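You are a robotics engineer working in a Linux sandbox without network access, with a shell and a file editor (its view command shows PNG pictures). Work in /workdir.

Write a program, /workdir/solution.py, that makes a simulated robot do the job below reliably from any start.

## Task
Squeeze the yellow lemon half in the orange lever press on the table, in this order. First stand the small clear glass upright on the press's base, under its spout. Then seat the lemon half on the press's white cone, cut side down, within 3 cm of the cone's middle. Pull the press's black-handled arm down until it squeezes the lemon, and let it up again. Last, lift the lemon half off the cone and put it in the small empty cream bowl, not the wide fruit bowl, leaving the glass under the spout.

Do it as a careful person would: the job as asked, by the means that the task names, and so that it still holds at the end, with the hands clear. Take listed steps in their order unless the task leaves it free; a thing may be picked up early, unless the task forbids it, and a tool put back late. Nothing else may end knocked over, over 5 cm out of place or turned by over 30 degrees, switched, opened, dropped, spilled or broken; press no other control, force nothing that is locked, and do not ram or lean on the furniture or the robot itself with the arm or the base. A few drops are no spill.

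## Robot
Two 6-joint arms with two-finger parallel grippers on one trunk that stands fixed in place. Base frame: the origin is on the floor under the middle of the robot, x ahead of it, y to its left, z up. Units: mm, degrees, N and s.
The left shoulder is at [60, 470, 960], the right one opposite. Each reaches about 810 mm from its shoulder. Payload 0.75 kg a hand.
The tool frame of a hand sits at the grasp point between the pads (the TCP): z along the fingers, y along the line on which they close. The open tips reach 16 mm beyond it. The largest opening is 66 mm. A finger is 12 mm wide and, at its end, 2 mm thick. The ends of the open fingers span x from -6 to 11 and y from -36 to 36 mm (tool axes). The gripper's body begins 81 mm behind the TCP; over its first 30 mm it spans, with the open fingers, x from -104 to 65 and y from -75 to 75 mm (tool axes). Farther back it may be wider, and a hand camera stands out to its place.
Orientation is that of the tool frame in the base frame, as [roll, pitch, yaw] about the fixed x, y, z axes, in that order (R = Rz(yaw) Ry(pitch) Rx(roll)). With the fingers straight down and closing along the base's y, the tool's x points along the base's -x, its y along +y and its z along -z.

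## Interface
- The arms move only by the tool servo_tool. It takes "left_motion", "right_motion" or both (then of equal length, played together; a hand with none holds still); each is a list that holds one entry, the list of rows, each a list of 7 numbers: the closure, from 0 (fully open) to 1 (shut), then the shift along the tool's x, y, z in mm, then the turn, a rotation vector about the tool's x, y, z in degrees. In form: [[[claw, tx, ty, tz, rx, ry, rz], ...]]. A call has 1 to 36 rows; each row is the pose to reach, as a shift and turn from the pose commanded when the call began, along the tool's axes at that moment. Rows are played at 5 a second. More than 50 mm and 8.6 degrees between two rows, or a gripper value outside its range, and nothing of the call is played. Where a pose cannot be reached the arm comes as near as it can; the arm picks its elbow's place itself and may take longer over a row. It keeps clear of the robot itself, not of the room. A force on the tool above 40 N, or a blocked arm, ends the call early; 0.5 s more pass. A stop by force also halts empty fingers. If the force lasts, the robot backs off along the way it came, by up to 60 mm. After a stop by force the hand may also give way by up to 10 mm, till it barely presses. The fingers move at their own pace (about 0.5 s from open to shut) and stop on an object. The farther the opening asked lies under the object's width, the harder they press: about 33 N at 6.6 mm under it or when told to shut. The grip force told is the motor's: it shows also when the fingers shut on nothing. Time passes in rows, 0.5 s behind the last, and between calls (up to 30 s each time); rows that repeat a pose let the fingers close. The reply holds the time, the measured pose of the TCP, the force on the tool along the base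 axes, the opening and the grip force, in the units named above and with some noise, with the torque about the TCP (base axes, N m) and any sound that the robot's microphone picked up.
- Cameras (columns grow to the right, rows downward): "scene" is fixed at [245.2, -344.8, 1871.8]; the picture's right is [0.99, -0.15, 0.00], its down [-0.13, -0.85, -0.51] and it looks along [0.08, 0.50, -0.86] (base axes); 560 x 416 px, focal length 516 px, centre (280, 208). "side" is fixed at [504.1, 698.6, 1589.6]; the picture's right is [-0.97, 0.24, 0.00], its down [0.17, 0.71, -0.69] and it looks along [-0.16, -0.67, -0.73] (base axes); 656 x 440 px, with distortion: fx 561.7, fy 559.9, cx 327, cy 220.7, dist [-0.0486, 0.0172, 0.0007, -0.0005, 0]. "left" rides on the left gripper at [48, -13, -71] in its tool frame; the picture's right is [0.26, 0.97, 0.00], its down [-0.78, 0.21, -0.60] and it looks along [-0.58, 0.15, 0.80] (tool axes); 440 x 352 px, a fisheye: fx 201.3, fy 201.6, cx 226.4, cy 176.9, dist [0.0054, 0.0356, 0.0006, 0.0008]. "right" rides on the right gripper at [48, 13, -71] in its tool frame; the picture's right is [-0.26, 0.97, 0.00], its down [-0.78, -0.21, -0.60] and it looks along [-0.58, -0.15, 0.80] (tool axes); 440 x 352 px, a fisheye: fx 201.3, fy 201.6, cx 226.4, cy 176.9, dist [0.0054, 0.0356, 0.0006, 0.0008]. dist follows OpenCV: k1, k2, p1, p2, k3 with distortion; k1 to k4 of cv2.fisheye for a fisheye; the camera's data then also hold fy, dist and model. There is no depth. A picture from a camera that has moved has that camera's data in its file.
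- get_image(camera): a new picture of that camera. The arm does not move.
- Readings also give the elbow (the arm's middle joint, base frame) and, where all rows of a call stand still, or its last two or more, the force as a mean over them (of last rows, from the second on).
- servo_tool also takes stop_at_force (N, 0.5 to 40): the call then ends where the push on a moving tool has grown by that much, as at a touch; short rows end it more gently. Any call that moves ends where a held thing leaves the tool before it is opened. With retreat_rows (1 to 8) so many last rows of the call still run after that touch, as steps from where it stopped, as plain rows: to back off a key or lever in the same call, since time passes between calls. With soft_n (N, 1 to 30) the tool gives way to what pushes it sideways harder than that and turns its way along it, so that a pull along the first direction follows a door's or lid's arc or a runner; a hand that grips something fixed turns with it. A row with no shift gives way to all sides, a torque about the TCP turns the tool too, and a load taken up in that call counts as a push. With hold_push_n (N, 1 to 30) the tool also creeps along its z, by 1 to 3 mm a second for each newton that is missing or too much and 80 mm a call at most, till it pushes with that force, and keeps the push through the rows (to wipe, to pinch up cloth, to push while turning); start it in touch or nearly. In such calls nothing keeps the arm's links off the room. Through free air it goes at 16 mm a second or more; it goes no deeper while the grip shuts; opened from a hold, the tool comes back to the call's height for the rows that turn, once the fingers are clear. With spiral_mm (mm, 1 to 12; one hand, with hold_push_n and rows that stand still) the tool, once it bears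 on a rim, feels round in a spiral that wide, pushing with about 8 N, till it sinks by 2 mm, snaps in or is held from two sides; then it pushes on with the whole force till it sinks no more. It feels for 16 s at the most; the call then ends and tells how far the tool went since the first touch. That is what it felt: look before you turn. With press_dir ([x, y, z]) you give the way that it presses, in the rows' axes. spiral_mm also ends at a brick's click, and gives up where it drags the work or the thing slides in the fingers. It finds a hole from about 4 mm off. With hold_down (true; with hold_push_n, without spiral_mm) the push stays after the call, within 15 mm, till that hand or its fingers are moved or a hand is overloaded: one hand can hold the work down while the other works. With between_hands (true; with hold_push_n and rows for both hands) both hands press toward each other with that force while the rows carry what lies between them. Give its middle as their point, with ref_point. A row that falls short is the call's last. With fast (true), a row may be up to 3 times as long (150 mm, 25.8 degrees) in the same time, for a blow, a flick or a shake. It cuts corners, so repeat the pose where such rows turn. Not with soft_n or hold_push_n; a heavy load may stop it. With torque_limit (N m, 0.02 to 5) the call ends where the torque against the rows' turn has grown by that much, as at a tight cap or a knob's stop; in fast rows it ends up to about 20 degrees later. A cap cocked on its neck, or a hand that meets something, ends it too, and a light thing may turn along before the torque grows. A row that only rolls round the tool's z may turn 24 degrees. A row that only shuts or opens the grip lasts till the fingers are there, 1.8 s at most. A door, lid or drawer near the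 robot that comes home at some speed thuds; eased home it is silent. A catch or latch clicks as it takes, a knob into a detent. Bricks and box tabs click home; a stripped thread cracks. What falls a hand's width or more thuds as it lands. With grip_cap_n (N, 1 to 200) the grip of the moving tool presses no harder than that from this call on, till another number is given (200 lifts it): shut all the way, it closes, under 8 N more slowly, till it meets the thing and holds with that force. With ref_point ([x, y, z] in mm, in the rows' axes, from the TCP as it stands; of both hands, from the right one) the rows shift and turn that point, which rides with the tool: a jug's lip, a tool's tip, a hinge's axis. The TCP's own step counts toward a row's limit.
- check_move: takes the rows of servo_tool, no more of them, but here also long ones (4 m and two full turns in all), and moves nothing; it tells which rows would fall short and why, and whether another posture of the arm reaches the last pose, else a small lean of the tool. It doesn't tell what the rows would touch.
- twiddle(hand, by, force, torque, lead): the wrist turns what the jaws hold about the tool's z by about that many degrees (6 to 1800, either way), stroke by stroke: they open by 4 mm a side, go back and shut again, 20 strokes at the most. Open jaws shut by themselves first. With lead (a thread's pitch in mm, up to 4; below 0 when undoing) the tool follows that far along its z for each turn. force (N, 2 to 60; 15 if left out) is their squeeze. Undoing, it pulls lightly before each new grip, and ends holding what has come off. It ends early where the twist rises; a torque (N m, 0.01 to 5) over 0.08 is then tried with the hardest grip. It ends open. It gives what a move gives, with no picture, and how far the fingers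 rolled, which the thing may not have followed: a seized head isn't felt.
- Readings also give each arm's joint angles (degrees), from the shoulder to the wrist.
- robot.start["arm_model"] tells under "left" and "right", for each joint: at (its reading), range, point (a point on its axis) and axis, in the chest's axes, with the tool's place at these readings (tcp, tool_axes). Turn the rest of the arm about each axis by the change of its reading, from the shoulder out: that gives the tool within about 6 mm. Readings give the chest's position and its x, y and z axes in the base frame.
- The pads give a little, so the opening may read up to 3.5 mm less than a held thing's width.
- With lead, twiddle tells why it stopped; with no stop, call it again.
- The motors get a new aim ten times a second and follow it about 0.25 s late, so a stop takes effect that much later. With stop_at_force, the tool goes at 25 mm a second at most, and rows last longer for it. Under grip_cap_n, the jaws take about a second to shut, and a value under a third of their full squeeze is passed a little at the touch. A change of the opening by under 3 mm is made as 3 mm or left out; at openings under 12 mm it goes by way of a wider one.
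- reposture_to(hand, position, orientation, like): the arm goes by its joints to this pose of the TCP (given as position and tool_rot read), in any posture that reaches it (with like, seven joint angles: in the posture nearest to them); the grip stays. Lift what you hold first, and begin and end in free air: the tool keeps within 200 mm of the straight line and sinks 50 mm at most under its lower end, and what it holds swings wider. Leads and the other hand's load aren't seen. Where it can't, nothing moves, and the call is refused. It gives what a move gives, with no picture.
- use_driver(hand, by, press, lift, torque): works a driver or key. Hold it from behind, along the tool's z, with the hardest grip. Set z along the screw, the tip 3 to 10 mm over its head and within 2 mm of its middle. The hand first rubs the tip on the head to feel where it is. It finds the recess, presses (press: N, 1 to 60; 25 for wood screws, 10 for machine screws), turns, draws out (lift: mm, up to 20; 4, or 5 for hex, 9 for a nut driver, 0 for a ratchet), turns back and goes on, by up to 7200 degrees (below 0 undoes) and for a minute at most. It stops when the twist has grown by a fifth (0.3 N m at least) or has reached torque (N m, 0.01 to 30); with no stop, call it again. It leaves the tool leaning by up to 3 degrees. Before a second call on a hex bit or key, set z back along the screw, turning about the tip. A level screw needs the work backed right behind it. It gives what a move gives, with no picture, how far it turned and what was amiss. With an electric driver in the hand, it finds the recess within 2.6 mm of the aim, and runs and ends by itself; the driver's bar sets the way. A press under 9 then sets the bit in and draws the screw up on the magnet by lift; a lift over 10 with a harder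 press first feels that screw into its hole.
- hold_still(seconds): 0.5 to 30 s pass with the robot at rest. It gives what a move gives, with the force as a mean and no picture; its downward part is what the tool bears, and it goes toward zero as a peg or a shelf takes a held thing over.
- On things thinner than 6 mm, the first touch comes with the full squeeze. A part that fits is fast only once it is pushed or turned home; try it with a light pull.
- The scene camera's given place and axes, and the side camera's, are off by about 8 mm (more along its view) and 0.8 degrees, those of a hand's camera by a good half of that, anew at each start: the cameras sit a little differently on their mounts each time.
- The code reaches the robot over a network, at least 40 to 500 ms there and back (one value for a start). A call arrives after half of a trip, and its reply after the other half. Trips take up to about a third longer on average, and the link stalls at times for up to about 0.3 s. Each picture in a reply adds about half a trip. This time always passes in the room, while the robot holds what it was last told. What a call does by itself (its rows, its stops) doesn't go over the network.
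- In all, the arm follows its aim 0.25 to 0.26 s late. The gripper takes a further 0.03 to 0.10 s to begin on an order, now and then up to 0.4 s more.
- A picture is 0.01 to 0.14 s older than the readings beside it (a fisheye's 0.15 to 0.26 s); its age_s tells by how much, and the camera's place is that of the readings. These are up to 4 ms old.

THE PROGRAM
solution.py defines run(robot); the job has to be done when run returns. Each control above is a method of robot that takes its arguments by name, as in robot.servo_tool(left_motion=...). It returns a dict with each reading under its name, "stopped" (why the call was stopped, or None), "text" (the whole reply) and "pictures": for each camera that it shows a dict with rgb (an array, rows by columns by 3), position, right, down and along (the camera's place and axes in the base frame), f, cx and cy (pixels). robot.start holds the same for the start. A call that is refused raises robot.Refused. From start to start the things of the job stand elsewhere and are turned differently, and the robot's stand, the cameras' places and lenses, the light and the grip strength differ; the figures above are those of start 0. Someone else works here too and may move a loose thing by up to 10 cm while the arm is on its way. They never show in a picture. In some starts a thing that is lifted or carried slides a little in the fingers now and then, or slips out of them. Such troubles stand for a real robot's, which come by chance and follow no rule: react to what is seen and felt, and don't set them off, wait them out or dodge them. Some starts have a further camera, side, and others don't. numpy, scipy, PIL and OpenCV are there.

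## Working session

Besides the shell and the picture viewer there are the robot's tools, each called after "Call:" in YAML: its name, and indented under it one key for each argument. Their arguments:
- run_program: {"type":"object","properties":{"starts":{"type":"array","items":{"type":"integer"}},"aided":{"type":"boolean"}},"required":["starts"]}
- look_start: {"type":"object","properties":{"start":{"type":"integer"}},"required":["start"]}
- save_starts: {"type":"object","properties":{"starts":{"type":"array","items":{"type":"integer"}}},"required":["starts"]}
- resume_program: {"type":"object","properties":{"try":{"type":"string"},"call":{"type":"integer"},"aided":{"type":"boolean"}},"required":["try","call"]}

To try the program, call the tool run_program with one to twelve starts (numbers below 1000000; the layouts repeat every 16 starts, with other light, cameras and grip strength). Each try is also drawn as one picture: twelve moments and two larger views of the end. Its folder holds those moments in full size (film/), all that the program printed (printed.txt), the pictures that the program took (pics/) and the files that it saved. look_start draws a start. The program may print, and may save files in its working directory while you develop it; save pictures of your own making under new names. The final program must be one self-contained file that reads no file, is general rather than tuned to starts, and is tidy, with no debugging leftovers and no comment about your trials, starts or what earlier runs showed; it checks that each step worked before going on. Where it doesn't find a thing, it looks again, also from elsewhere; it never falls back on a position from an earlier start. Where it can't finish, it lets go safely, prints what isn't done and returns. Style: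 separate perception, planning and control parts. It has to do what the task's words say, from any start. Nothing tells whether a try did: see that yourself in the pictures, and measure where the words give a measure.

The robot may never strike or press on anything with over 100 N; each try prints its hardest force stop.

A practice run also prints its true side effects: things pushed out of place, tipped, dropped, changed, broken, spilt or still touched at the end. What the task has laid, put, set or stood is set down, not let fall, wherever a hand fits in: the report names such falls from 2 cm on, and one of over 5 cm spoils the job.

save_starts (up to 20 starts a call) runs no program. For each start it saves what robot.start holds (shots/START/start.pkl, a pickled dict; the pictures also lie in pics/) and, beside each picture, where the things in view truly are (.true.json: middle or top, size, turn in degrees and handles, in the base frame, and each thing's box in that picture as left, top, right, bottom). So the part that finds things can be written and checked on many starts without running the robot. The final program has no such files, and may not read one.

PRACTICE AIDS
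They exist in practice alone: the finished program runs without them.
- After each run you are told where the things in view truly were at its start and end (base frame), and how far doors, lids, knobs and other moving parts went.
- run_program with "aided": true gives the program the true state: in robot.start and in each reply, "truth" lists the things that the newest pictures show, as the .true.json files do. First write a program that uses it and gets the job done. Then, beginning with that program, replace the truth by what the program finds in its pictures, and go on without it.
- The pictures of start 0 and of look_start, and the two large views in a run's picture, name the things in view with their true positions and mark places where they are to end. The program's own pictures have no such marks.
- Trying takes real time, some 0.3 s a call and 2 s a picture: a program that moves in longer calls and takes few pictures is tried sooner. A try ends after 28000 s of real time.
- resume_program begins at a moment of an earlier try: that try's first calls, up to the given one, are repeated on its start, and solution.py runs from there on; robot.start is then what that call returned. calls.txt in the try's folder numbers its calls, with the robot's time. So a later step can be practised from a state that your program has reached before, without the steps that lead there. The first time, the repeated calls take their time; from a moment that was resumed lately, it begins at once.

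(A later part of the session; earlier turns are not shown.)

View /workdir/v/m.png

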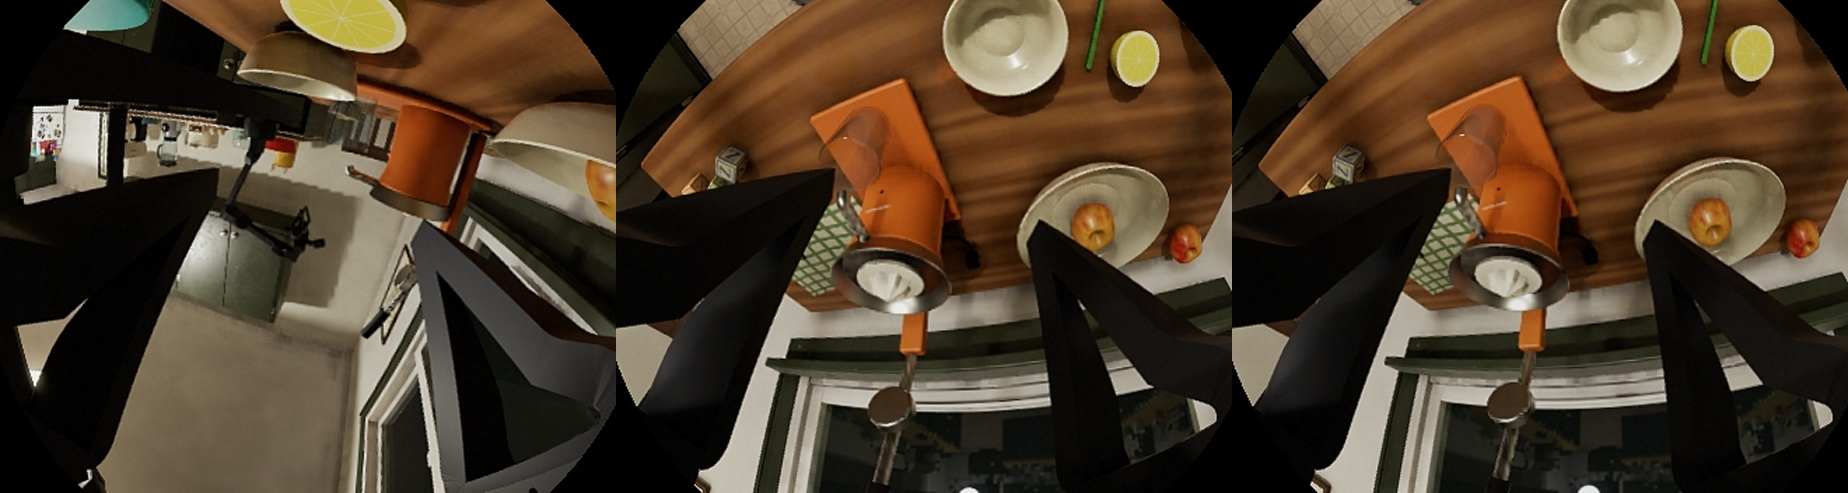

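```bash
cd /workdir; wc -l src/*; cat src/a_head.py src/b_perc.py
```

```text
  169 src/a_head.py
  337 src/b_perc.py
  153 src/c_survey.py
  175 src/d_track.py
  213 src/e_plan.py
  238 src/f_grasp.py
  157 src/g_arm.py
  561 src/h_job.py
 2003 total
"""Squeeze a lemon half in a lever press.

The file has four parts: the shapes of the things, perception, planning and control.
Lengths are in mm and angles in degrees.  The "world" is the base frame, anchored to the press:
whenever a hand's camera sees the press, it tells how far that hand lies from its readings.
"""
import copy
import functools
import itertools
from dataclasses import dataclass, field, replace

import cv2
import numpy as np
from scipy.ndimage import gaussian_filter, gaussian_filter1d, map_coordinates
from scipy.spatial import cKDTree
from scipy.spatial.transform import Rotation

# ======================================================================================
# Shapes and geometry
# ======================================================================================

TABLE_Z = 745.0
UP = np.array([0.0, 0.0, 1.0])

# The press in its own frame: the origin is on the table under the cone, x points to the post.
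PLATE_FRONT, PLATE_BACK, PLATE_SIDE, PLATE_EDGE, PLATE_TOP = -170.4, 71.0, 68.9, 14.3, 15.5
FUNNEL_RADIUS, FUNNEL_FLOOR, FUNNEL_TOP = 72.0, 152.0, 171.0
DISC_RADIUS, DISC_BOTTOM, DISC_TOP, CONE_TOP = 39.75, 162.6, 167.65, 188.0
BODY_LOW_RADIUS, BODY_HIGH_RADIUS, BAND_RADIUS, BAND_TOP = 59.55, 55.5, 62.6, 149.2
POST_FRONT, POST_BACK, POST_SIDE, POST_TOP = 74.9, 90.0, 15.2, 226.0
STAND = np.array([-117.0, 0.0, PLATE_TOP])
PIVOT = np.array([82.0, 0.0, 231.0])
LEVER_REST, LEVER_ON_LEMON = 17.5, 79.0     # the lever's lean from the vertical
HANDLE_AT, LEVER_LENGTH = 208.0, 241.0
SPOUT_ROOT, SPOUT_TIP = np.array([-65.0, 0.0, 153.0]), np.array([-117.0, 0.0, 143.0])

GLASS_HEIGHT, GLASS_RIM, GLASS_FOOT = 90.5, 32.8, 27.1
GLASS_FLOOR, GLASS_FLOOR_RADIUS = 9.45, 26.9
LEMON_RADIUS, LEMON_HEIGHT = 30.6, 36.3
RIND_EDGE = 2.85                       # the rind ends this far above what the cut face rests on
LEMON_SQUASH = 1.2                      # how much narrower it is in the grip
LEMON_MIDDLE = 13.3 * UP                # its centre of mass
BOWL_RADIUS, BOWL_HEIGHT, BOWL_FLOOR = 59.7, 50.7, 7.5
BOWL_WALL = np.array([[0, 7.5], [27, 7.5], [43, 13.5], [51, 24], [55.5, 36], [57.5, 48.5]])   # radius, height

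FULL_OPENING = 66.0
TIP_REACH = 16.0


def unit(vector):
    return vector / np.linalg.norm(vector, axis=-1, keepdims=True)


def turn(rotation_vector):
    """Rotation matrix of a rotation vector in degrees."""
    return cv2.Rodrigues(np.radians(np.asarray(rotation_vector, float)))[0]


def turn_vector(matrix):
    return np.degrees(cv2.Rodrigues(matrix)[0].ravel())


def turn_onto(direction):
    """The shortest rotation that takes UP to direction."""
    axis = np.cross(UP, direction)
    return turn(axis * np.degrees(np.arctan2(np.linalg.norm(axis), direction[2])) / (np.linalg.norm(axis) + 1e-12))


def heading(azimuth):
    return np.array([np.cos(np.radians(azimuth)), np.sin(np.radians(azimuth)), 0.0])


def azimuth_of(vector):
    return np.degrees(np.arctan2(vector[1], vector[0]))


@dataclass
class Pose:
    position: np.ndarray
    axes: np.ndarray = field(default_factory=lambda: np.eye(3))

    def outward(self, points):
        """From this frame to its parent."""
        return np.asarray(points, float) @ self.axes.T + self.position

    def inward(self, points):
        return (np.asarray(points, float) - self.position) @ self.axes

    def then(self, other):
        return Pose(self.outward(other.position), self.axes @ other.axes)

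    def inverse(self):
        return Pose(-self.position @ self.axes, self.axes.T)

    def shifted(self, shift):
        return Pose(self.position + shift, self.axes)

    def nudged(self, nudge):
        """Shifted by nudge[:3] and turned about its own origin by nudge[3:], in parent axes."""
        return Pose(self.position + nudge[:3], turn(nudge[3:6]) @ self.axes)

    def drawn_back(self, distance):
        return self.shifted(-distance * self.axes[:, 2])

    def distance(self, other):
        return np.linalg.norm(self.position - other.position)

    @property
    def lean(self):
        """The angle between this frame's z and the vertical."""
        return np.degrees(np.arccos(np.clip(self.axes[2, 2], -1, 1)))

    def nudge_to(self, other):
        return np.r_[other.position - self.position, turn_vector(other.axes @ self.axes.T)]

    def steps_to(self, other, shift, swing):
        """The way to other, counted in steps of that shift or that swing, whichever are more."""
        nudge = self.nudge_to(other)
        return max(np.linalg.norm(nudge[:3]) / shift, np.linalg.norm(nudge[3:]) / swing)


class Kinematics:
    """Joint angles: waist, rise of the upper arm, bend of the elbow, and roll, pitch and twist of the wrist."""

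    LOW = np.array([-150.0, 11.0, 20.0, -166.0, 12.0, -168.0])
    HIGH = np.array([150.0, 160.0, 150.0, 166.0, 120.0, 168.0])
    MARGIN_WEIGHTS = np.array([1.0, 2.0, 0.7, 0.7, 1.0, 0.7])
    TOOL_IN_HAND = np.array([[0.0, 0.0, 1.0], [0.0, 1.0, 0.0], [-1.0, 0.0, 0.0]])

    def __init__(self, model, chest):
        points = np.array(model["point"], float)
        self.shoulder = points[1] + chest
        self.upper = np.linalg.norm(points[3] - points[1])
        self.fore = np.linalg.norm(points[5] - points[3])
        self.hand = np.linalg.norm(model["tcp"] - points[5])

    @staticmethod
    def _forearm_axes(joints):
        return turn([0, 0, joints[0]]) @ turn([0, joints[2] - joints[1], 0])

    def elbow(self, joints):
        rise = np.radians(joints[1])
        return self.shoulder + self.upper * (np.cos(rise) * heading(joints[0]) + np.sin(rise) * UP)

    def pose(self, joints):
        forearm = self._forearm_axes(joints)
        hand = forearm @ turn([joints[3], 0, 0]) @ turn([0, joints[4], 0]) @ turn([joints[5], 0, 0])
        return Pose(self.elbow(joints) + self.fore * forearm[:, 0] + self.hand * hand[:, 0], hand @ self.TOOL_IN_HAND)

    def joints(self, pose):
        """The posture with the elbow up and the wrist pitched forward; stretched out if pose is too far."""
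        reach = pose.position - self.hand * pose.axes[:, 2] - self.shoulder
        cosine = (reach @ reach - self.upper ** 2 - self.fore ** 2) / (2 * self.upper * self.fore)
        bend = np.arccos(np.clip(cosine, -1, 1))
        rise = (np.arctan2(reach[2], np.hypot(reach[0], reach[1]))
                + np.arctan2(self.fore * np.sin(bend), self.upper + self.fore * np.cos(bend)))
        arm = [azimuth_of(reach), np.degrees(rise), np.degrees(bend)]
        wrist = self._forearm_axes(arm).T @ pose.axes @ self.TOOL_IN_HAND.T
        return np.r_[arm, np.degrees([np.arctan2(wrist[1, 0], -wrist[2, 0]), np.arccos(np.clip(wrist[0, 0], -1, 1)),
                                      np.arctan2(wrist[0, 1], wrist[0, 2])])]

    def margin(self, path):
        """How far a path of postures stays from the limits; below zero it cannot be followed."""
        path = np.atleast_2d(path)
        if len(path) > 1 and np.abs(np.diff(path, axis=0)).max() > 90:
            return -1.0
        return np.min(np.minimum(path - self.LOW, self.HIGH - path) * self.MARGIN_WEIGHTS)


# ======================================================================================
# Perception: cameras, outlines and fitting
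# ======================================================================================

ORANGE, WHITE, YELLOW, GREY, DARK = range(5)


class Camera:
    """A picture together with the lens and the pose that it was taken with."""

    def __init__(self, picture):
        self.rgb = np.asarray(picture["rgb"]).astype(np.float32)
        left, _, right = np.linalg.svd(np.array([picture[k] for k in ("right", "down", "along")], float).T)
        self.pose = Pose(np.array(picture["position"], float), left @ right)
        self.focal = np.array([picture["f"], picture.get("fy", picture["f"])], float)
        self.centre = np.array([picture["cx"], picture["cy"]], float)
        self.fisheye = picture.get("model") == "fisheye"
        self.dist = np.r_[np.asarray(picture.get("dist", []), float), np.zeros(5)]
        red, green, blue = np.moveaxis(self.rgb, 2, 0)
        self.channels = np.stack([red - green, 0.5 * blue, 0.7 * (2 * green - red - blue),
                                  300 * (1 - (red - blue) / (red + blue + 20)), -self.rgb.max(2)])
        self.lit = cv2.blur(self.rgb.max(2), (3, 3)) > 24

    def at(self, pose):
        moved = copy.copy(self)
        moved.pose = pose
        return moved

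    def project(self, points):
        x, y, z = np.moveaxis(self.pose.inward(points), -1, 0)
        k = self.dist
        if self.fisheye:
            radius = np.hypot(x, y) + 1e-9
            angle = np.minimum(np.arctan2(radius, z), 1.6)
            scale = angle * np.polyval([k[3], k[2], k[1], k[0], 1.0], angle ** 2) / radius
            x, y = x * scale, y * scale
        else:
            x, y = np.clip(x / np.maximum(z, 1.0), -1.5, 1.5), np.clip(y / np.maximum(z, 1.0), -1.5, 1.5)
            square = x * x + y * y
            scale = np.polyval([k[4], k[1], k[0], 1.0], square)
            x, y = (x * scale + 2 * k[2] * x * y + k[3] * (square + 2 * x * x),
                    y * scale + 2 * k[3] * x * y + k[2] * (square + 2 * y * y))
        return np.stack([x, y], -1) * self.focal + self.centre

    def frames(self, pixels, margin=4):
        """Which pixels lie in the picture, and in the image circle of a fisheye."""
        height, width = self.lit.shape
        inside = np.all((pixels > margin) & (pixels < [width - 1 - margin, height - 1 - margin]), -1)
        if self.fisheye:
            inside &= np.linalg.norm((pixels - self.centre) / self.focal, axis=-1) < 1.08
        return inside

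    def look_up(self, image, pixels):
        rows = np.clip(np.rint(pixels[..., 1]).astype(int), 0, image.shape[0] - 1)
        columns = np.clip(np.rint(pixels[..., 0]).astype(int), 0, image.shape[1] - 1)
        return image[rows, columns]


@dataclass
class Outline:
    """Samples of a thing's visible edges; each sample's channel is higher inside than outside."""
    points: np.ndarray
    tangents: np.ndarray
    outwards: np.ndarray
    channels: np.ndarray
    shown: np.ndarray

    @staticmethod
    def join(parts):
        return Outline(*(np.concatenate([getattr(part, name) for part in parts])
                         for name in ("points", "tangents", "outwards", "channels", "shown")))

    def placed(self, pose):
        return Outline(pose.outward(self.points), self.tangents @ pose.axes.T,
                       self.outwards @ pose.axes.T, self.channels, self.shown.copy())


def straight_edge(start, end, count, outward, channel, shown=True):
    along = unit(np.subtract(end, start, dtype=float))
    return Outline(np.linspace(start, end, count), np.tile(along, (count, 1)),
                   np.tile(np.asarray(outward, float), (count, 1)), np.full(count, channel), np.full(count, shown))


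def round_edge(radius, height, count, channel):
    radial = heading_ring(count)
    return Outline(radius * radial + height * UP, np.cross(UP, radial), radial,
                   np.full(count, channel), np.full(count, True))


def heading_ring(count):
    angles = np.arange(count) * 2 * np.pi / count
    return np.c_[np.cos(angles), np.sin(angles), np.zeros(count)]


def cone_flanks(low, high, eye, count, channel):
    """The two silhouette lines of an upright cone between the circles (radius, height)."""
    radius = low[0] + (high[0] - low[0]) * (eye[2] - low[1]) / (high[1] - low[1])
    ratio = radius / (np.hypot(eye[0], eye[1]) + 1e-6)
    spread = np.degrees(np.arccos(np.clip(ratio, -1, 1)))
    sides = [heading(azimuth_of(eye) + sign * spread) for sign in (-1, 1)]
    return [straight_edge(low[0] * side + low[1] * UP, high[0] * side + high[1] * UP, count, side, channel,
                          abs(ratio) < 0.9) for side in sides]


def facing(outline, eye):
    """Positive where an edge's outward side is turned to the eye."""
    return np.sum(outline.outwards * unit(eye - outline.points), 1)


def press_outline(eye):
    """The press in its own frame, seen from eye."""
    top, side = PLATE_EDGE, PLATE_SIDE
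    plate = Outline.join([
        straight_edge([PLATE_FRONT, 8 - side, top], [PLATE_FRONT, side - 8, top], 16, [-1, 0, 0], ORANGE),
        straight_edge([PLATE_FRONT + 8, -side, top], [PLATE_BACK - 8, -side, top], 22, [0, -1, 0], ORANGE),
        straight_edge([PLATE_FRONT + 8, side, top], [PLATE_BACK - 8, side, top], 22, [0, 1, 0], ORANGE)])
    plate.shown = np.sum(plate.outwards * (eye - plate.points), 1) < 0.35 * (eye[2] - top)

    body = Outline.join(cone_flanks((BODY_LOW_RADIUS, 30.0), (BODY_HIGH_RADIUS, 120.0), eye, 10, ORANGE))
    behind = body.points + (body.points - eye) * ((body.points[:, 2] - top) / np.maximum(
        eye[2] - body.points[:, 2], 1.0))[:, None]
    body.shown &= (np.abs(behind[:, 1]) > side) | (behind[:, 0] > PLATE_BACK)

    distance = np.hypot(eye[0], eye[1])
    band = round_edge(BAND_RADIUS, BAND_TOP, 40, ORANGE)
    band.shown = ((band.outwards @ eye > 0.5 * distance) & (np.abs(band.points[:, 1]) > 14)
                  & (eye[2] - BAND_TOP < 1.2 * (distance - 66)))
    band.outwards[:] = UP

    post = []
    for sign in (-1, 1):
        x = POST_BACK if sign * eye[1] > POST_SIDE else POST_FRONT
        outward = [1 if x == POST_BACK else -1 if -sign * eye[1] > POST_SIDE else 0, sign, 0]
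        post.append(straight_edge([x, sign * POST_SIDE, 180], [x, sign * POST_SIDE, POST_TOP - 7], 8, outward, ORANGE))

    rest = Outline.join([plate, body, band] + post)
    rest.shown &= ~behind_press(rest.points, eye)
    return Outline.join([rest, disc_outline(eye, 48)])


def disc_outline(eye, count=96):
    """The white disc under the cone, in the press's frame: its far top edge and its near bottom edge."""
    disc = round_edge(DISC_RADIUS, DISC_TOP, count, WHITE)
    disc.points[facing(disc, eye) > 0, 2] = DISC_BOTTOM
    distance = np.hypot(eye[0], eye[1]) + 1e-6
    slope = (eye[2] - DISC_TOP) / distance
    disc.shown = (slope > 0.2) & ((disc.outwards @ eye > -0.3 * distance) | (slope > 0.7))
    return disc


def behind_press(points, eye):
    """Which points (in the press's frame) its round body hides from eye."""
    ray = points[:, None] + np.linspace(0.01, 0.9, 40)[None, :, None] * (eye - points)[:, None]
    radius = np.interp(ray[..., 2], [14, 15, 125, 151, FUNNEL_TOP, FUNNEL_TOP + 1, CONE_TOP],
                       [0, 54, 54, 61, 71, 22, 0])
    return np.any(np.hypot(ray[..., 0], ray[..., 1]) < radius, 1)


def glass_outline(eye):
    """The flanks, the far rim and the pale inner floor, which shows better than the foot."""
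    floor, rim = round_edge(GLASS_FLOOR_RADIUS, GLASS_FLOOR, 32, GREY), round_edge(GLASS_RIM, GLASS_HEIGHT, 28, GREY)
    rim.shown = facing(rim, eye) < 0.05
    flanks = cone_flanks((GLASS_FOOT - 1, 12.0), (GLASS_RIM - 1, GLASS_HEIGHT), eye, 14, GREY)
    return Outline.join(flanks + [floor, rim])


def lemon_outline(eye, squash=0.0, count=60):
    """Half an ellipsoid standing on its cut face; a grip narrows it by squash along its y."""
    size, eye = np.array([LEMON_RADIUS, LEMON_RADIUS - squash / 2, LEMON_HEIGHT - RIND_EDGE]), eye - RIND_EDGE * UP
    distance = np.linalg.norm(eye / size)
    toward = eye / size / distance
    across = unit(np.cross(toward, UP) + 1e-9)
    angles = np.arange(count)[:, None] * 2 * np.pi / count
    radial = across * np.cos(angles) + np.cross(across, toward) * np.sin(angles)
    normals = toward / distance + np.sqrt(max(1 - distance ** -2, 0.0)) * radial
    dome = Outline(normals * size, np.cross(toward, radial), normals, np.full(count, YELLOW), normals[:, 2] > 0.05)
    cut = round_edge(1.0, 0.0, count, YELLOW)
    cut.points *= size
    cut.shown = facing(cut, eye) > 0.08
    cut.outwards = np.tile(-UP, (count, 1)) if eye[2] < 30 else cut.outwards - UP
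    return Outline.join([dome, cut]).placed(Pose(RIND_EDGE * UP))


def bowl_outline(eye):
    rim = round_edge(BOWL_RADIUS, BOWL_HEIGHT, 48, WHITE)
    rim.shown = facing(rim, eye) < 0.35
    return rim


def finger_outline(opening):
    """The edges of both fingertips in the tool's frame."""
    edges = []
    for sign in (-1, 1):
        mirror, gap = np.array([1.0, sign, 1.0]), np.array([0.0, opening / 2, 0.0])
        for start, end, count, outward in (([5.0, 0, 16], [-2.0, 0, 16], 5, [0, 0, 1]),
                                           ([-4.0, 0, 13.6], [-6.2, 0, -8], 10, [-1, -1, 0]),
                                           ([7.5, 2.3, 12.9], [11.5, 19.5, -15], 12, [1, 1, 1])):
            edges.append(straight_edge((start + gap) * mirror, (end + gap) * mirror, count, outward * mirror, DARK))
    return Outline.join(edges)


def behind_fingers(points, eye, opening):
    """Which points (in the tool's frame) the fingers hide from eye."""
    length = np.linalg.norm(points - eye, axis=1)[:, None]
    steps = np.minimum(np.arange(20.0, 125.0, 3.0), length)
    x, y, z = np.moveaxis(eye + steps[..., None] * unit(points - eye)[:, None], -1, 0)
    back, out = TIP_REACH + 1.5 - z, np.abs(y) - opening / 2
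    return np.any((back > 0) & (out > -1.5) & (out < np.minimum(3 + 0.62 * back, 40))
                  & (x > -6 - 0.15 * back) & (x < 9 + 0.2 * back), 1)


def behind_lemon(points, eye):
    """Which points (in the lemon's frame) it hides from eye, with a little to spare."""
    rays = unit(points - eye)
    along = (rays @ -eye)[:, None] + np.linspace(-36, 36, 19)
    spots = eye + np.minimum(along, np.linalg.norm(points - eye, axis=1)[:, None])[..., None] * rays[:, None]
    size = np.array([LEMON_RADIUS, LEMON_RADIUS, LEMON_HEIGHT]) + 3
    return np.any((spots[..., 2] > -1) & (np.linalg.norm(spots / size, axis=-1) < 1), 1)


@dataclass
class Fit:
    values: np.ndarray          # the fitted unknowns
    covariance: np.ndarray
    shown: np.ndarray           # per sample: should be visible
    matched: np.ndarray         # per sample: lies on an edge of the picture
    score: float

    @property
    def share(self):
        return self.matched.sum() / max(self.shown.sum(), 1)

    def agrees(self, least, share):
        return self.matched.sum() >= least and self.share >= share


class EdgeFitter:
    """Finds the unknowns that lay a model's outline on the edges of a picture.

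    scene(values) gives the camera and the outline; the unknowns are expected near zero, within spread.
    hidden(camera, outline) marks samples that other things cover.
    """

    def __init__(self, scene, spread, hidden=None):
        self.scene, self.prior, self.hidden = scene, np.asarray(spread, float), hidden

    def _linearise(self, values):
        camera, outline = self.scene(values)
        pixels = camera.project(outline.points)
        along = camera.project(outline.points + outline.tangents) - pixels
        normals = unit(np.c_[-along[:, 1], along[:, 0]] + 1e-9)
        normals *= np.sign(np.sum(normals * (camera.project(outline.points + outline.outwards) - pixels), 1))[:, None]
        shown = outline.shown & camera.frames(pixels)
        if self.hidden is not None:
            shown &= ~self.hidden(camera, outline)
        slopes = []
        for step in 0.05 * np.eye(len(values)):
            moved_camera, moved_outline = self.scene(values + step)
            slopes.append((moved_camera.project(moved_outline.points) - pixels) / 0.05)
        return camera, outline.channels, pixels, normals, shown, np.stack(slopes, -1)

    def _guesses(self, count, tries):
        """The most promising, distinct starting values out of many drawn from the prior."""
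        camera, channels, pixels, normals, shown, slopes = self._linearise(np.zeros(len(self.prior)))
        if shown.sum() < 6:
            return []
        channels, pixels, normals, slopes = channels[shown], pixels[shown], normals[shown], slopes[shown]
        down, right = np.gradient(gaussian_filter(camera.channels, (0, 2.2, 2.2)), axis=(1, 2))
        draws = np.random.default_rng(0).normal(size=(tries, len(self.prior))) * np.linspace(0, 1.5, tries)[:, None] ** 0.5
        moves = np.einsum("nij,kj->kni", slopes, draws * self.prior)
        rows = np.clip(np.rint(pixels[:, 1] + moves[..., 1]).astype(int), 0, down.shape[1] - 1)
        columns = np.clip(np.rint(pixels[:, 0] + moves[..., 0]).astype(int), 0, down.shape[2] - 1)
        drop = -(right[channels, rows, columns] * normals[:, 0] + down[channels, rows, columns] * normals[:, 1])
        drop[(channels == GREY) & ~camera.lit[rows, columns]] = 0
        merit = np.clip(drop, -2, 6).sum(1) - np.sum(draws ** 2, 1)
        guesses = []
        while len(guesses) < count and np.isfinite(merit.max()):
            best = merit.argmax()
            guesses.append(draws[best] * self.prior)
            merit[np.abs(np.sum((moves - moves[best]) * normals, 2)).mean(1) < 2.5] = -np.inf
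        return guesses

    @staticmethod
    def _edges(camera, channels, pixels, normals, reach, exact):
        """How far along its normal each sample finds an edge, and whether it finds one.

        A sample's own channel tells its edge from others; all colours together place it more exactly.
        """
        offsets = np.arange(-reach - 2, reach + 2.1, 0.5)
        line = pixels[:, None] + offsets[None, :, None] * normals[:, None]
        sideways = np.c_[-normals[:, 1], normals[:, 0]][:, None]

        def fall(images, layers):
            layers = np.broadcast_to(layers, line.shape[:2])
            profile = np.mean([map_coordinates(images, [layers, spot[..., 1], spot[..., 0]], order=1, mode="nearest")
                               for spot in (line - 1.3 * sideways, line, line + 1.3 * sideways)], 0)
            return -2 * gaussian_filter1d(profile, 1.6, axis=1, order=1)
        if exact:
            drop = np.linalg.norm([fall(np.moveaxis(camera.rgb, 2, 0), k) for k in range(3)], axis=0)
        else:
            drop = fall(camera.channels, channels[:, None])
        peaks = (drop[:, 4:-4] >= drop[:, 3:-5]) & (drop[:, 4:-4] >= drop[:, 5:-3])
        nearness = np.exp(-0.5 * (offsets[4:-4] / reach) ** 2)
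        best = np.argmax(peaks * np.sqrt(np.maximum(drop[:, 4:-4], 0)) * nearness, 1) + 4
        before, peak, after = (drop[np.arange(len(best)), best + k] for k in (-1, 0, 1))
        offset = offsets[best] + 0.5 * np.clip(0.5 * (before - after) / (before - 2 * peak + after - 1e-6), -1, 1)
        found = (peak > (8 if exact else 4)) & (peak >= before) & (peak >= after)
        inner = camera.look_up(camera.lit, pixels + (offset - 2)[:, None] * normals)
        return offset, found & (inner | (channels == DARK))

    def refine(self, values, exact=False):
        for reach in (2.5, 2.0, 1.5) if exact else (7.0, 4.5, 3.0, 2.0, 2.0):
            camera, channels, pixels, normals, shown, slopes = self._linearise(values)
            offset, found = self._edges(camera, channels, pixels, normals, reach, exact)
            design = np.einsum("ni,nij->nj", normals, slopes)
            noise = np.where(channels == GREY, 2.0, 1.0)
            step = np.zeros(len(values))
            for _ in range(5):
                miss = (offset - design @ step) / noise
                weight = (shown & found) / (1 + (miss / (0.3 * reach)) ** 2) / noise ** 2
                information = design.T @ (weight[:, None] * design) + np.diag(self.prior ** -2)
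                step = np.linalg.solve(information, design.T @ (weight * offset) - values / self.prior ** 2)
            values = values + step
        matched = shown & found & (np.abs(offset - design @ step) < 0.5 + 0.6 * noise)
        score = matched.sum() - 0.5 * (shown & ~matched).sum() - 0.5 * np.sum((values / self.prior) ** 2)
        return Fit(values, np.linalg.inv(information), shown, matched, score)

    def solve(self, guesses=3, tries=2500):
        starts = [np.zeros(len(self.prior))] + self._guesses(guesses, tries)
        return max((self.refine(values) for values in starts), key=lambda fit: fit.score)


def outline_at(shape, pose, camera):
    """The outline of a shape that stands at pose, as the camera sees it."""
    return shape(pose.inward(camera.pose.position)).placed(pose)
```

```bash
cd /workdir; cat src/c_survey.py src/d_track.py
```

```text
# ======================================================================================
# Perception: finding the things in a whole picture
# ======================================================================================

class Survey:
    """Searches one picture for the things, on level grids laid over the robot's reach."""

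    CELL = 3.0
    XS, YS = np.arange(150.0, 900.0, CELL), np.arange(-650.0, 850.0, CELL)

    def __init__(self, camera, hidden=None):
        self.camera, self.hidden = camera, hidden
        self.grid = np.stack(np.meshgrid(self.XS, self.YS, indexing="ij"), -1)
        colour, seen = self._level(0.0)
        red, green, blue = np.moveaxis(colour, 2, 0)
        saturation = (red - blue) / (red + blue + 20)
        warm = seen & (red > 45) & (saturation > 0.33) & (red - green > 0.35 * (red - blue)) & (green > blue)
        count, labels, stats, _ = cv2.connectedComponentsWithStats(self._opened(warm, 9).astype(np.uint8))
        self.table = self.bare = np.zeros(seen.shape, bool)
        self.wood = np.array([140.0, 85.0, 40.0])
        if count > 1:
            areas = stats[1:, cv2.CC_STAT_AREA]
            self.bare = np.isin(labels, 1 + np.flatnonzero(areas > 0.2 * areas.max()))
            self.wood = np.median(colour[self.bare], 0)
            top = self._opened(self.bare & (saturation > 0.75 * np.median(saturation[self.bare])), 15)
            hull = cv2.convexHull(np.argwhere(top if top.any() else self.bare)[:, ::-1].astype(np.int32))
            self.table = cv2.fillConvexPoly(np.zeros(seen.shape, np.uint8), hull, 1).astype(bool)

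    def _level(self, height):
        """The picture as it falls on the level plane at height above the table."""
        points = np.concatenate([self.grid, np.full(self.grid.shape[:2] + (1,), TABLE_Z + height)], -1)
        pixels = self.camera.project(points).astype(np.float32)
        seen = self.camera.frames(pixels, 1) & (self.camera.pose.inward(points)[..., 2] > 0)
        colour = cv2.remap(self.camera.rgb, pixels[..., 0], pixels[..., 1], cv2.INTER_LINEAR)
        return cv2.GaussianBlur(colour, (0, 0), 0.7), seen

    def _kernel(self, outer, inner=0.0):
        reach = int(outer / self.CELL)
        radius = np.hypot(*np.mgrid[-reach:reach + 1, -reach:reach + 1]) * self.CELL
        return ((radius <= outer) & (radius >= inner)).astype(np.uint8)

    def _opened(self, mask, radius):
        return cv2.morphologyEx(mask.astype(np.uint8), cv2.MORPH_OPEN, self._kernel(radius)).astype(bool)

    def _share(self, mask, outer, inner=0.0):
        kernel = self._kernel(outer, inner).astype(np.float32)
        return cv2.filter2D(mask.astype(np.float32), -1, kernel / kernel.sum(), borderType=cv2.BORDER_CONSTANT)

    def _read(self, grid, places):
        cells = np.rint((places[..., :2] - self.grid[0, 0]) / self.CELL).astype(int)
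        return grid[tuple(np.clip(cells, 0, np.array(grid.shape) - 1).T)]

    def _peaks(self, merit, least, count=3):
        """Places on or right beside the table where merit peaks, the best first."""
        merit = np.where(self._share(self.table, 30) > 0.15, cv2.GaussianBlur(merit, (0, 0), 1.0), -1.0)
        places = []
        while len(places) < count and merit.max() > least:
            place = self.grid[np.unravel_index(merit.argmax(), merit.shape)]
            places.append(Pose(np.r_[place, TABLE_Z]))
            merit[np.linalg.norm(self.grid - place, axis=-1) < 45] = -1.0
        return places

    def _pale(self, height):
        colour, seen = self._level(height)
        red, green, blue = np.moveaxis(colour, 2, 0)
        return seen & (green > 0.8 * red) & (blue > 0.45 * red) & (green < 1.12 * red) & (green > 0.9 * self.wood[1])

    def _orange(self, height):
        colour, seen = self._level(height)
        return seen & (colour[..., 0] - colour[..., 1] > 1.45 * (self.wood[0] - self.wood[1]))

    def _fitted(self, shape, pose, spread):
        """The pose of an upright thing, slid and turned until its outline fits the picture."""
        def moved(values):
            return pose.nudged(np.r_[values[:2], 0, 0, 0, values[2]])
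        fit = EdgeFitter(lambda values: (self.camera, outline_at(shape, moved(values), self.camera)),
                         spread, self.hidden).solve(guesses=1, tries=400)
        return moved(fit.values), fit

    def press(self):
        """The white cone in its dark funnel, with the orange plate on one side."""
        pale = self._pale(DISC_TOP)
        bright = self._level(DISC_TOP)[0][..., 2]
        merit = self._share(pale, 36) * np.clip(1 - self._share(bright, 58, 46) / (self._share(bright, 36) + 1), 0, 1)
        plate = self._share(self._orange(PLATE_TOP), 45)
        best = None
        for place in self._peaks(merit, 0.15):
            cover = self._read(plate, place.position + STAND[0] * heading_ring(90))
            yaw = 4.0 * gaussian_filter1d(cover, 2, mode="wrap").argmax()
            for lean in (-12, 0, 12):
                pose, fit = self._fitted(press_outline, Pose(place.position, turn((yaw + lean) * UP)), [5, 5, 8])
                if fit.agrees(35, 0.4) and (best is None or fit.score > best[0]):
                    best = fit.score, pose

    def lemons(self, height=0.0):
        """Round, evenly yellow patches of the lemon's size; height is that of what it lies on."""
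        colour, seen = self._level(height + LEMON_HEIGHT / 3)
        red, green, blue = np.moveaxis(colour, 2, 0)
        yellow = seen & (green > 0.76 * red) & (green < 1.12 * red) & (blue < 0.5 * green) & (green > 45)
        merit = self._share(yellow, 27) - self._share(yellow, 54, 42)
        return [place.shifted(height * UP) for place in self._peaks(merit, 0.5)]

    def bowls(self):
        """Pale discs of the small bowl's size; the fruit bowl is pale beyond that size too."""
        pale = self._pale(BOWL_HEIGHT)
        merit = self._share(pale, 56, 34) - self._share(pale, 82, 68)
        fits = [self._fitted(bowl_outline, place, [6, 6, 0.01]) for place in self._peaks(merit, 0.45)]
        return [Pose(pose.position) for pose, fit in fits if fit.agrees(18, 1.27 - self._read(merit, pose.position))]

    def glasses(self):
        """Places where the wood's colour is veiled in grey over a glass's height, the likeliest first."""
        wood = (self.wood[0] - self.wood[2]) / (self.wood[0] + self.wood[2] + 20)
        inside, around = [], []
        for height, radius in ((5, 22), (45, 26), (85, 30)):
            colour, seen = self._level(height)
            red, green, blue = np.moveaxis(colour, 2, 0)
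            saturation = (red - blue) / (red + blue + 20) / wood
            brightness = green / self.wood[1]
            veiled = (seen & (saturation > 0.2) & (red - green > 0.4 * (red - blue)) & (red - green < 0.8 * (red - blue))
                      & (brightness > 0.35) & (brightness < 1.45))
            veil = veiled * np.clip((0.9 - saturation) / 0.15, 0, 1)
            inside.append(self._share(veil, radius))
            around.append(self._share(veil, 70, 52))
        merit = (np.mean(inside, 0) - np.mean(around, 0)) * (self._share(self.table, 40) > 0.8)
        likelihood, found = merit + 0.5 * self._share(self.bare, 100, 60), []
        for place in self._peaks(merit, 0.25, 5):
            pose, fit = self._fitted(glass_outline, place, [5, 5, 0.01])
            found.append((self._read(likelihood, place.position) + fit.share, Pose(pose.position)))
        return [place for _, place in sorted(found, key=lambda entry: -entry[0])[:3]]

    def clutter(self):
        """Places a little above the table where something paler or cooler than its wood shows."""
        colour, seen = self._level(20.0)
        red, green, blue = np.moveaxis(colour, 2, 0)
        weights = cv2.GaussianBlur(self.bare.astype(np.float32), (0, 0), 15) + 0.02
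        wood = (cv2.GaussianBlur(colour * self.bare[..., None], (0, 0), 15) + 0.02 * self.wood) / weights[..., None]
        paler = blue > wood[..., 2] + 0.28 * self.wood[0]
        cooler = (red - green < 0.38 * (red - blue)) & (colour.max(2) > 50)
        other = (seen & self.table & (paler | cooler)).astype(np.uint8)
        other = self._opened(cv2.morphologyEx(other, cv2.MORPH_CLOSE, self._kernel(9)), 9)
        places = self.grid[::3, ::3][other[::3, ::3]]
        return np.c_[places, np.full(len(places), TABLE_Z + 20)]

    def free_spots(self):
        """Places with a hand's width of bare wood around them."""
        free = self._share(self.bare, 48) > 0.98
        return [Pose(np.r_[place, TABLE_Z]) for place in self.grid[::8, ::8][free[::8, ::8]]]

    def candidates(self, name):
        return {"glass": self.glasses, "lemon": self.lemons, "bowl": self.bowls}[name]()


# ======================================================================================
# Perception: what a hand's camera tells
# ======================================================================================

class HandEye:
    """How a hand's camera sits on it, and where the hand truly is at given readings.

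    Each joint reads a little wrong, which explains most of the difference.  A nudge of the whole hand takes up
    the rest, and drifts as the arm moves.  A Kalman filter learns both from the views of the press.
    """

    SPREAD = np.array([14.0, 14.0, 3.0, 0.4, 0.4, 0.4, 1.4, 0.5, 0.5, 2.0, 2.0, 2.0])
    DRIFT_AT_REST, DRIFT_ON_A_WAY = np.repeat([0.9, 0.2], 3), np.repeat([2.5, 0.45], 3)

    def __init__(self, kinematics, read, picture):
        self.kinematics = kinematics
        self.given_mount = read.inverse().then(Camera(picture).pose)
        self.mount_shifts = []
        self.forget()

    def forget(self):
        self.nudge, self.offsets = np.zeros(6), np.zeros(6)
        self.covariance, self.fixed_at = np.diag(self.SPREAD ** 2), None

    @property
    def mount(self):
        return self.given_mount.shifted(np.median(self.mount_shifts or [np.zeros(3)], 0))

    def pose(self, joints):
        return self.kinematics.pose(joints + self.offsets).nudged(self.nudge)

    def joints(self, pose):
        return self.kinematics.joints(pose.nudged(-self.nudge)) - self.offsets

    def _expected(self, joints):
        """How the true pose depends on the nudge and the offsets, and their covariance after the last way."""
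        pose, covariance = self.pose(joints), self.covariance.copy()
        slopes = np.c_[np.eye(6), np.transpose([pose.nudge_to(self.pose(joints + step)) for step in np.eye(6)])]
        way = 0.0 if self.fixed_at is None else min(self.pose(self.fixed_at).steps_to(pose, 150, 30), 1.0)
        covariance[:6, :6] += np.diag(self.DRIFT_AT_REST ** 2 + way * self.DRIFT_ON_A_WAY ** 2)
        return slopes, covariance

    def doubt(self, joints):
        """The covariance of the hand's true pose."""
        slopes, covariance = self._expected(joints)
        return slopes @ covariance @ slopes.T

    def learn(self, joints, seen, seen_doubt):
        """Takes in the true pose that a view has shown."""
        (slopes, covariance), doubt = self._expected(joints), self.doubt(joints)
        gain = covariance @ slopes.T @ np.linalg.inv(doubt)
        self.offsets = self.offsets + gain[6:] @ self.pose(joints).nudge_to(seen)
        self.nudge = self.kinematics.pose(joints + self.offsets).nudge_to(seen)
        self.covariance, self.fixed_at = covariance - gain @ (doubt - seen_doubt) @ gain.T, joints


class HandView:
    """One picture of a hand's camera.  Making it updates what is known of the hand's mount and errors.

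    lemon is where the lemon is expected in the tool's frame, or None; it may hide other things.
    """

    SHAPES = {"glass": glass_outline, "lemon": lemon_outline, "bowl": bowl_outline}

    def __init__(self, eye, picture, opening, press, lemon):
        self.eye, self.opening, self.press, self.lemon = eye, opening, press, lemon
        self.picture = Camera(picture)
        self.read = self.picture.pose.then(eye.given_mount.inverse())
        self.joints = eye.kinematics.joints(self.read)
        if opening > FULL_OPENING - 2 and (lemon is None or np.linalg.norm(lemon.position) > 70):
            self._fit_fingers()
        self.sees_press = self._fit_press()

    @property
    def tool(self):
        return self.eye.pose(self.joints)

    @property
    def camera(self):
        return self.picture.at(self.tool.then(self.eye.mount))

    def _hider(self, press=False, lemon=False):
        """Tells which samples the fingers hide and, if asked, the press and the lemon."""
        mount = self.eye.mount

        def hidden(camera, outline):
            points = mount.outward(camera.pose.inward(outline.points))
            covered = behind_fingers(points, mount.position, self.opening)
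            if lemon and self.lemon is not None:
                covered |= behind_lemon(self.lemon.inward(points), self.lemon.inward(mount.position))
            if press:
                covered |= behind_press(self.press.inward(outline.points), self.press.inward(camera.pose.position))
            return covered
        return hidden

    def _fit_fingers(self):
        fingers = finger_outline(self.opening)
        fit = EdgeFitter(lambda shift: (self.picture.at(self.eye.given_mount.shifted(shift)), fingers),
                         [5, 3, 5]).solve(tries=600)
        if fit.agrees(38, 0.7):
            self.eye.mount_shifts.append(fit.values)

    def _fit_press(self):
        tool, mount, root = self.tool, self.eye.mount, np.linalg.cholesky(self.eye.doubt(self.joints))

        def scene(values):
            camera = self.picture.at(tool.nudged(root @ values).then(mount))
            return camera, outline_at(press_outline, self.press, camera)
        fitter = EdgeFitter(scene, np.ones(6), self._hider(lemon=True))
        fit = fitter.solve(guesses=4, tries=4000)
        if not fit.agrees(40 if self.eye.fixed_at is None else 16, 0.55):
            return False
        fit = fitter.refine(fit.values, exact=True)
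        self.eye.learn(self.joints, tool.nudged(root @ fit.values), root @ fit.covariance @ root.T)
        return True

    def locate(self, name, place, spread, strict=False):
        """Where an upright thing near place stands, as this hand has to reach for it; None if it is not there."""
        camera, shape = self.camera, self.SHAPES[name]
        height_spread = 1.5 if self.sees_press else np.sqrt(self.eye.doubt(self.joints)[2, 2])
        fitter = EdgeFitter(lambda shift: (camera, outline_at(shape, place.shifted(shift), camera)),
                            [spread, spread, height_spread], self._hider(press=True, lemon=name != "lemon"))
        fit = fitter.solve()
        if not fit.agrees(30 if strict else 14, 0.44 if name == "glass" and not strict else 0.55):
            return None
        if name != "glass":
            fit = fitter.refine(fit.values, exact=True)
        self.eye.nudge[2] -= fit.values[2]
        return place.shifted(fit.values * [1, 1, 0])

    def search(self, name, place):
        """Like locate, but also farther away, for a thing that has been moved."""
        found = self.locate(name, place, 10.0)
        if found is None:
            for candidate in Survey(self.camera, self._hider(lemon=name != "lemon")).candidates(name):
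                if found is None and candidate.distance(place) < 150:
                    found = self.locate(name, candidate, 12.0)
        return found

    def lemon_pose(self, guesses, shift=3.0, lean=6.0):
        """The place and lean of the lemon, starting from the guess that fits best; None if none does."""
        camera, spin = self.camera, turn((azimuth_of(self.tool.axes[:, 1]) - 90) * UP)
        shape = functools.partial(lemon_outline, squash=LEMON_SQUASH * (self.opening < 2 * LEMON_RADIUS))

        def moved(guess, values):
            middle = Pose(guess.outward(LEMON_MIDDLE), turn_onto(guess.axes[:, 2]) @ spin)
            return middle.then(Pose(values[:3], turn([*values[3:], 0]))).then(Pose(-LEMON_MIDDLE))

        def attempt(guess):
            fitter = EdgeFitter(lambda values: (camera, outline_at(shape, moved(guess, values), camera)),
                                [shift] * 3 + [lean] * 2, self._hider(press=True))
            return fitter.solve(guesses=2, tries=1000), fitter, guess
        fit, fitter, guess = max(map(attempt, guesses), key=lambda result: result[0].score)
        if not fit.agrees(20, 0.6):
            return None
        pose = moved(guess, fitter.refine(fit.values, exact=True).values)
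        return Pose(pose.position, turn_onto(pose.axes[:, 2]))

    def lemon_on_press(self):
        """The lemon on the cone, or leaning in the funnel on whichever side; None if it is on neither."""
        seated = self.lemon_pose([Pose(self.press.outward(CONE_TOP * UP))], lean=3.0)
        if seated is not None:
            return seated
        return self.lemon_pose([Pose(self.press.position + radius * outward + height * UP,
                                     turn(38 * np.cross(UP, outward)))
                                for radius, height in ((32, 171), (14, 182)) for outward in heading_ring(12)], 6.0, 9.0)

    def cone_top(self):
        """The top of the cone by its white disc alone, which is the most exact from close by; None if it is hidden."""
        camera = self.camera
        fit = EdgeFitter(lambda shift: (camera, outline_at(disc_outline, self.press.shifted(shift), camera)),
                         [1.5] * 3, self._hider(lemon=True)).refine(np.zeros(3), exact=True)
        return self.press.outward(CONE_TOP * UP) + fit.values if fit.agrees(25, 0.55) else None
```

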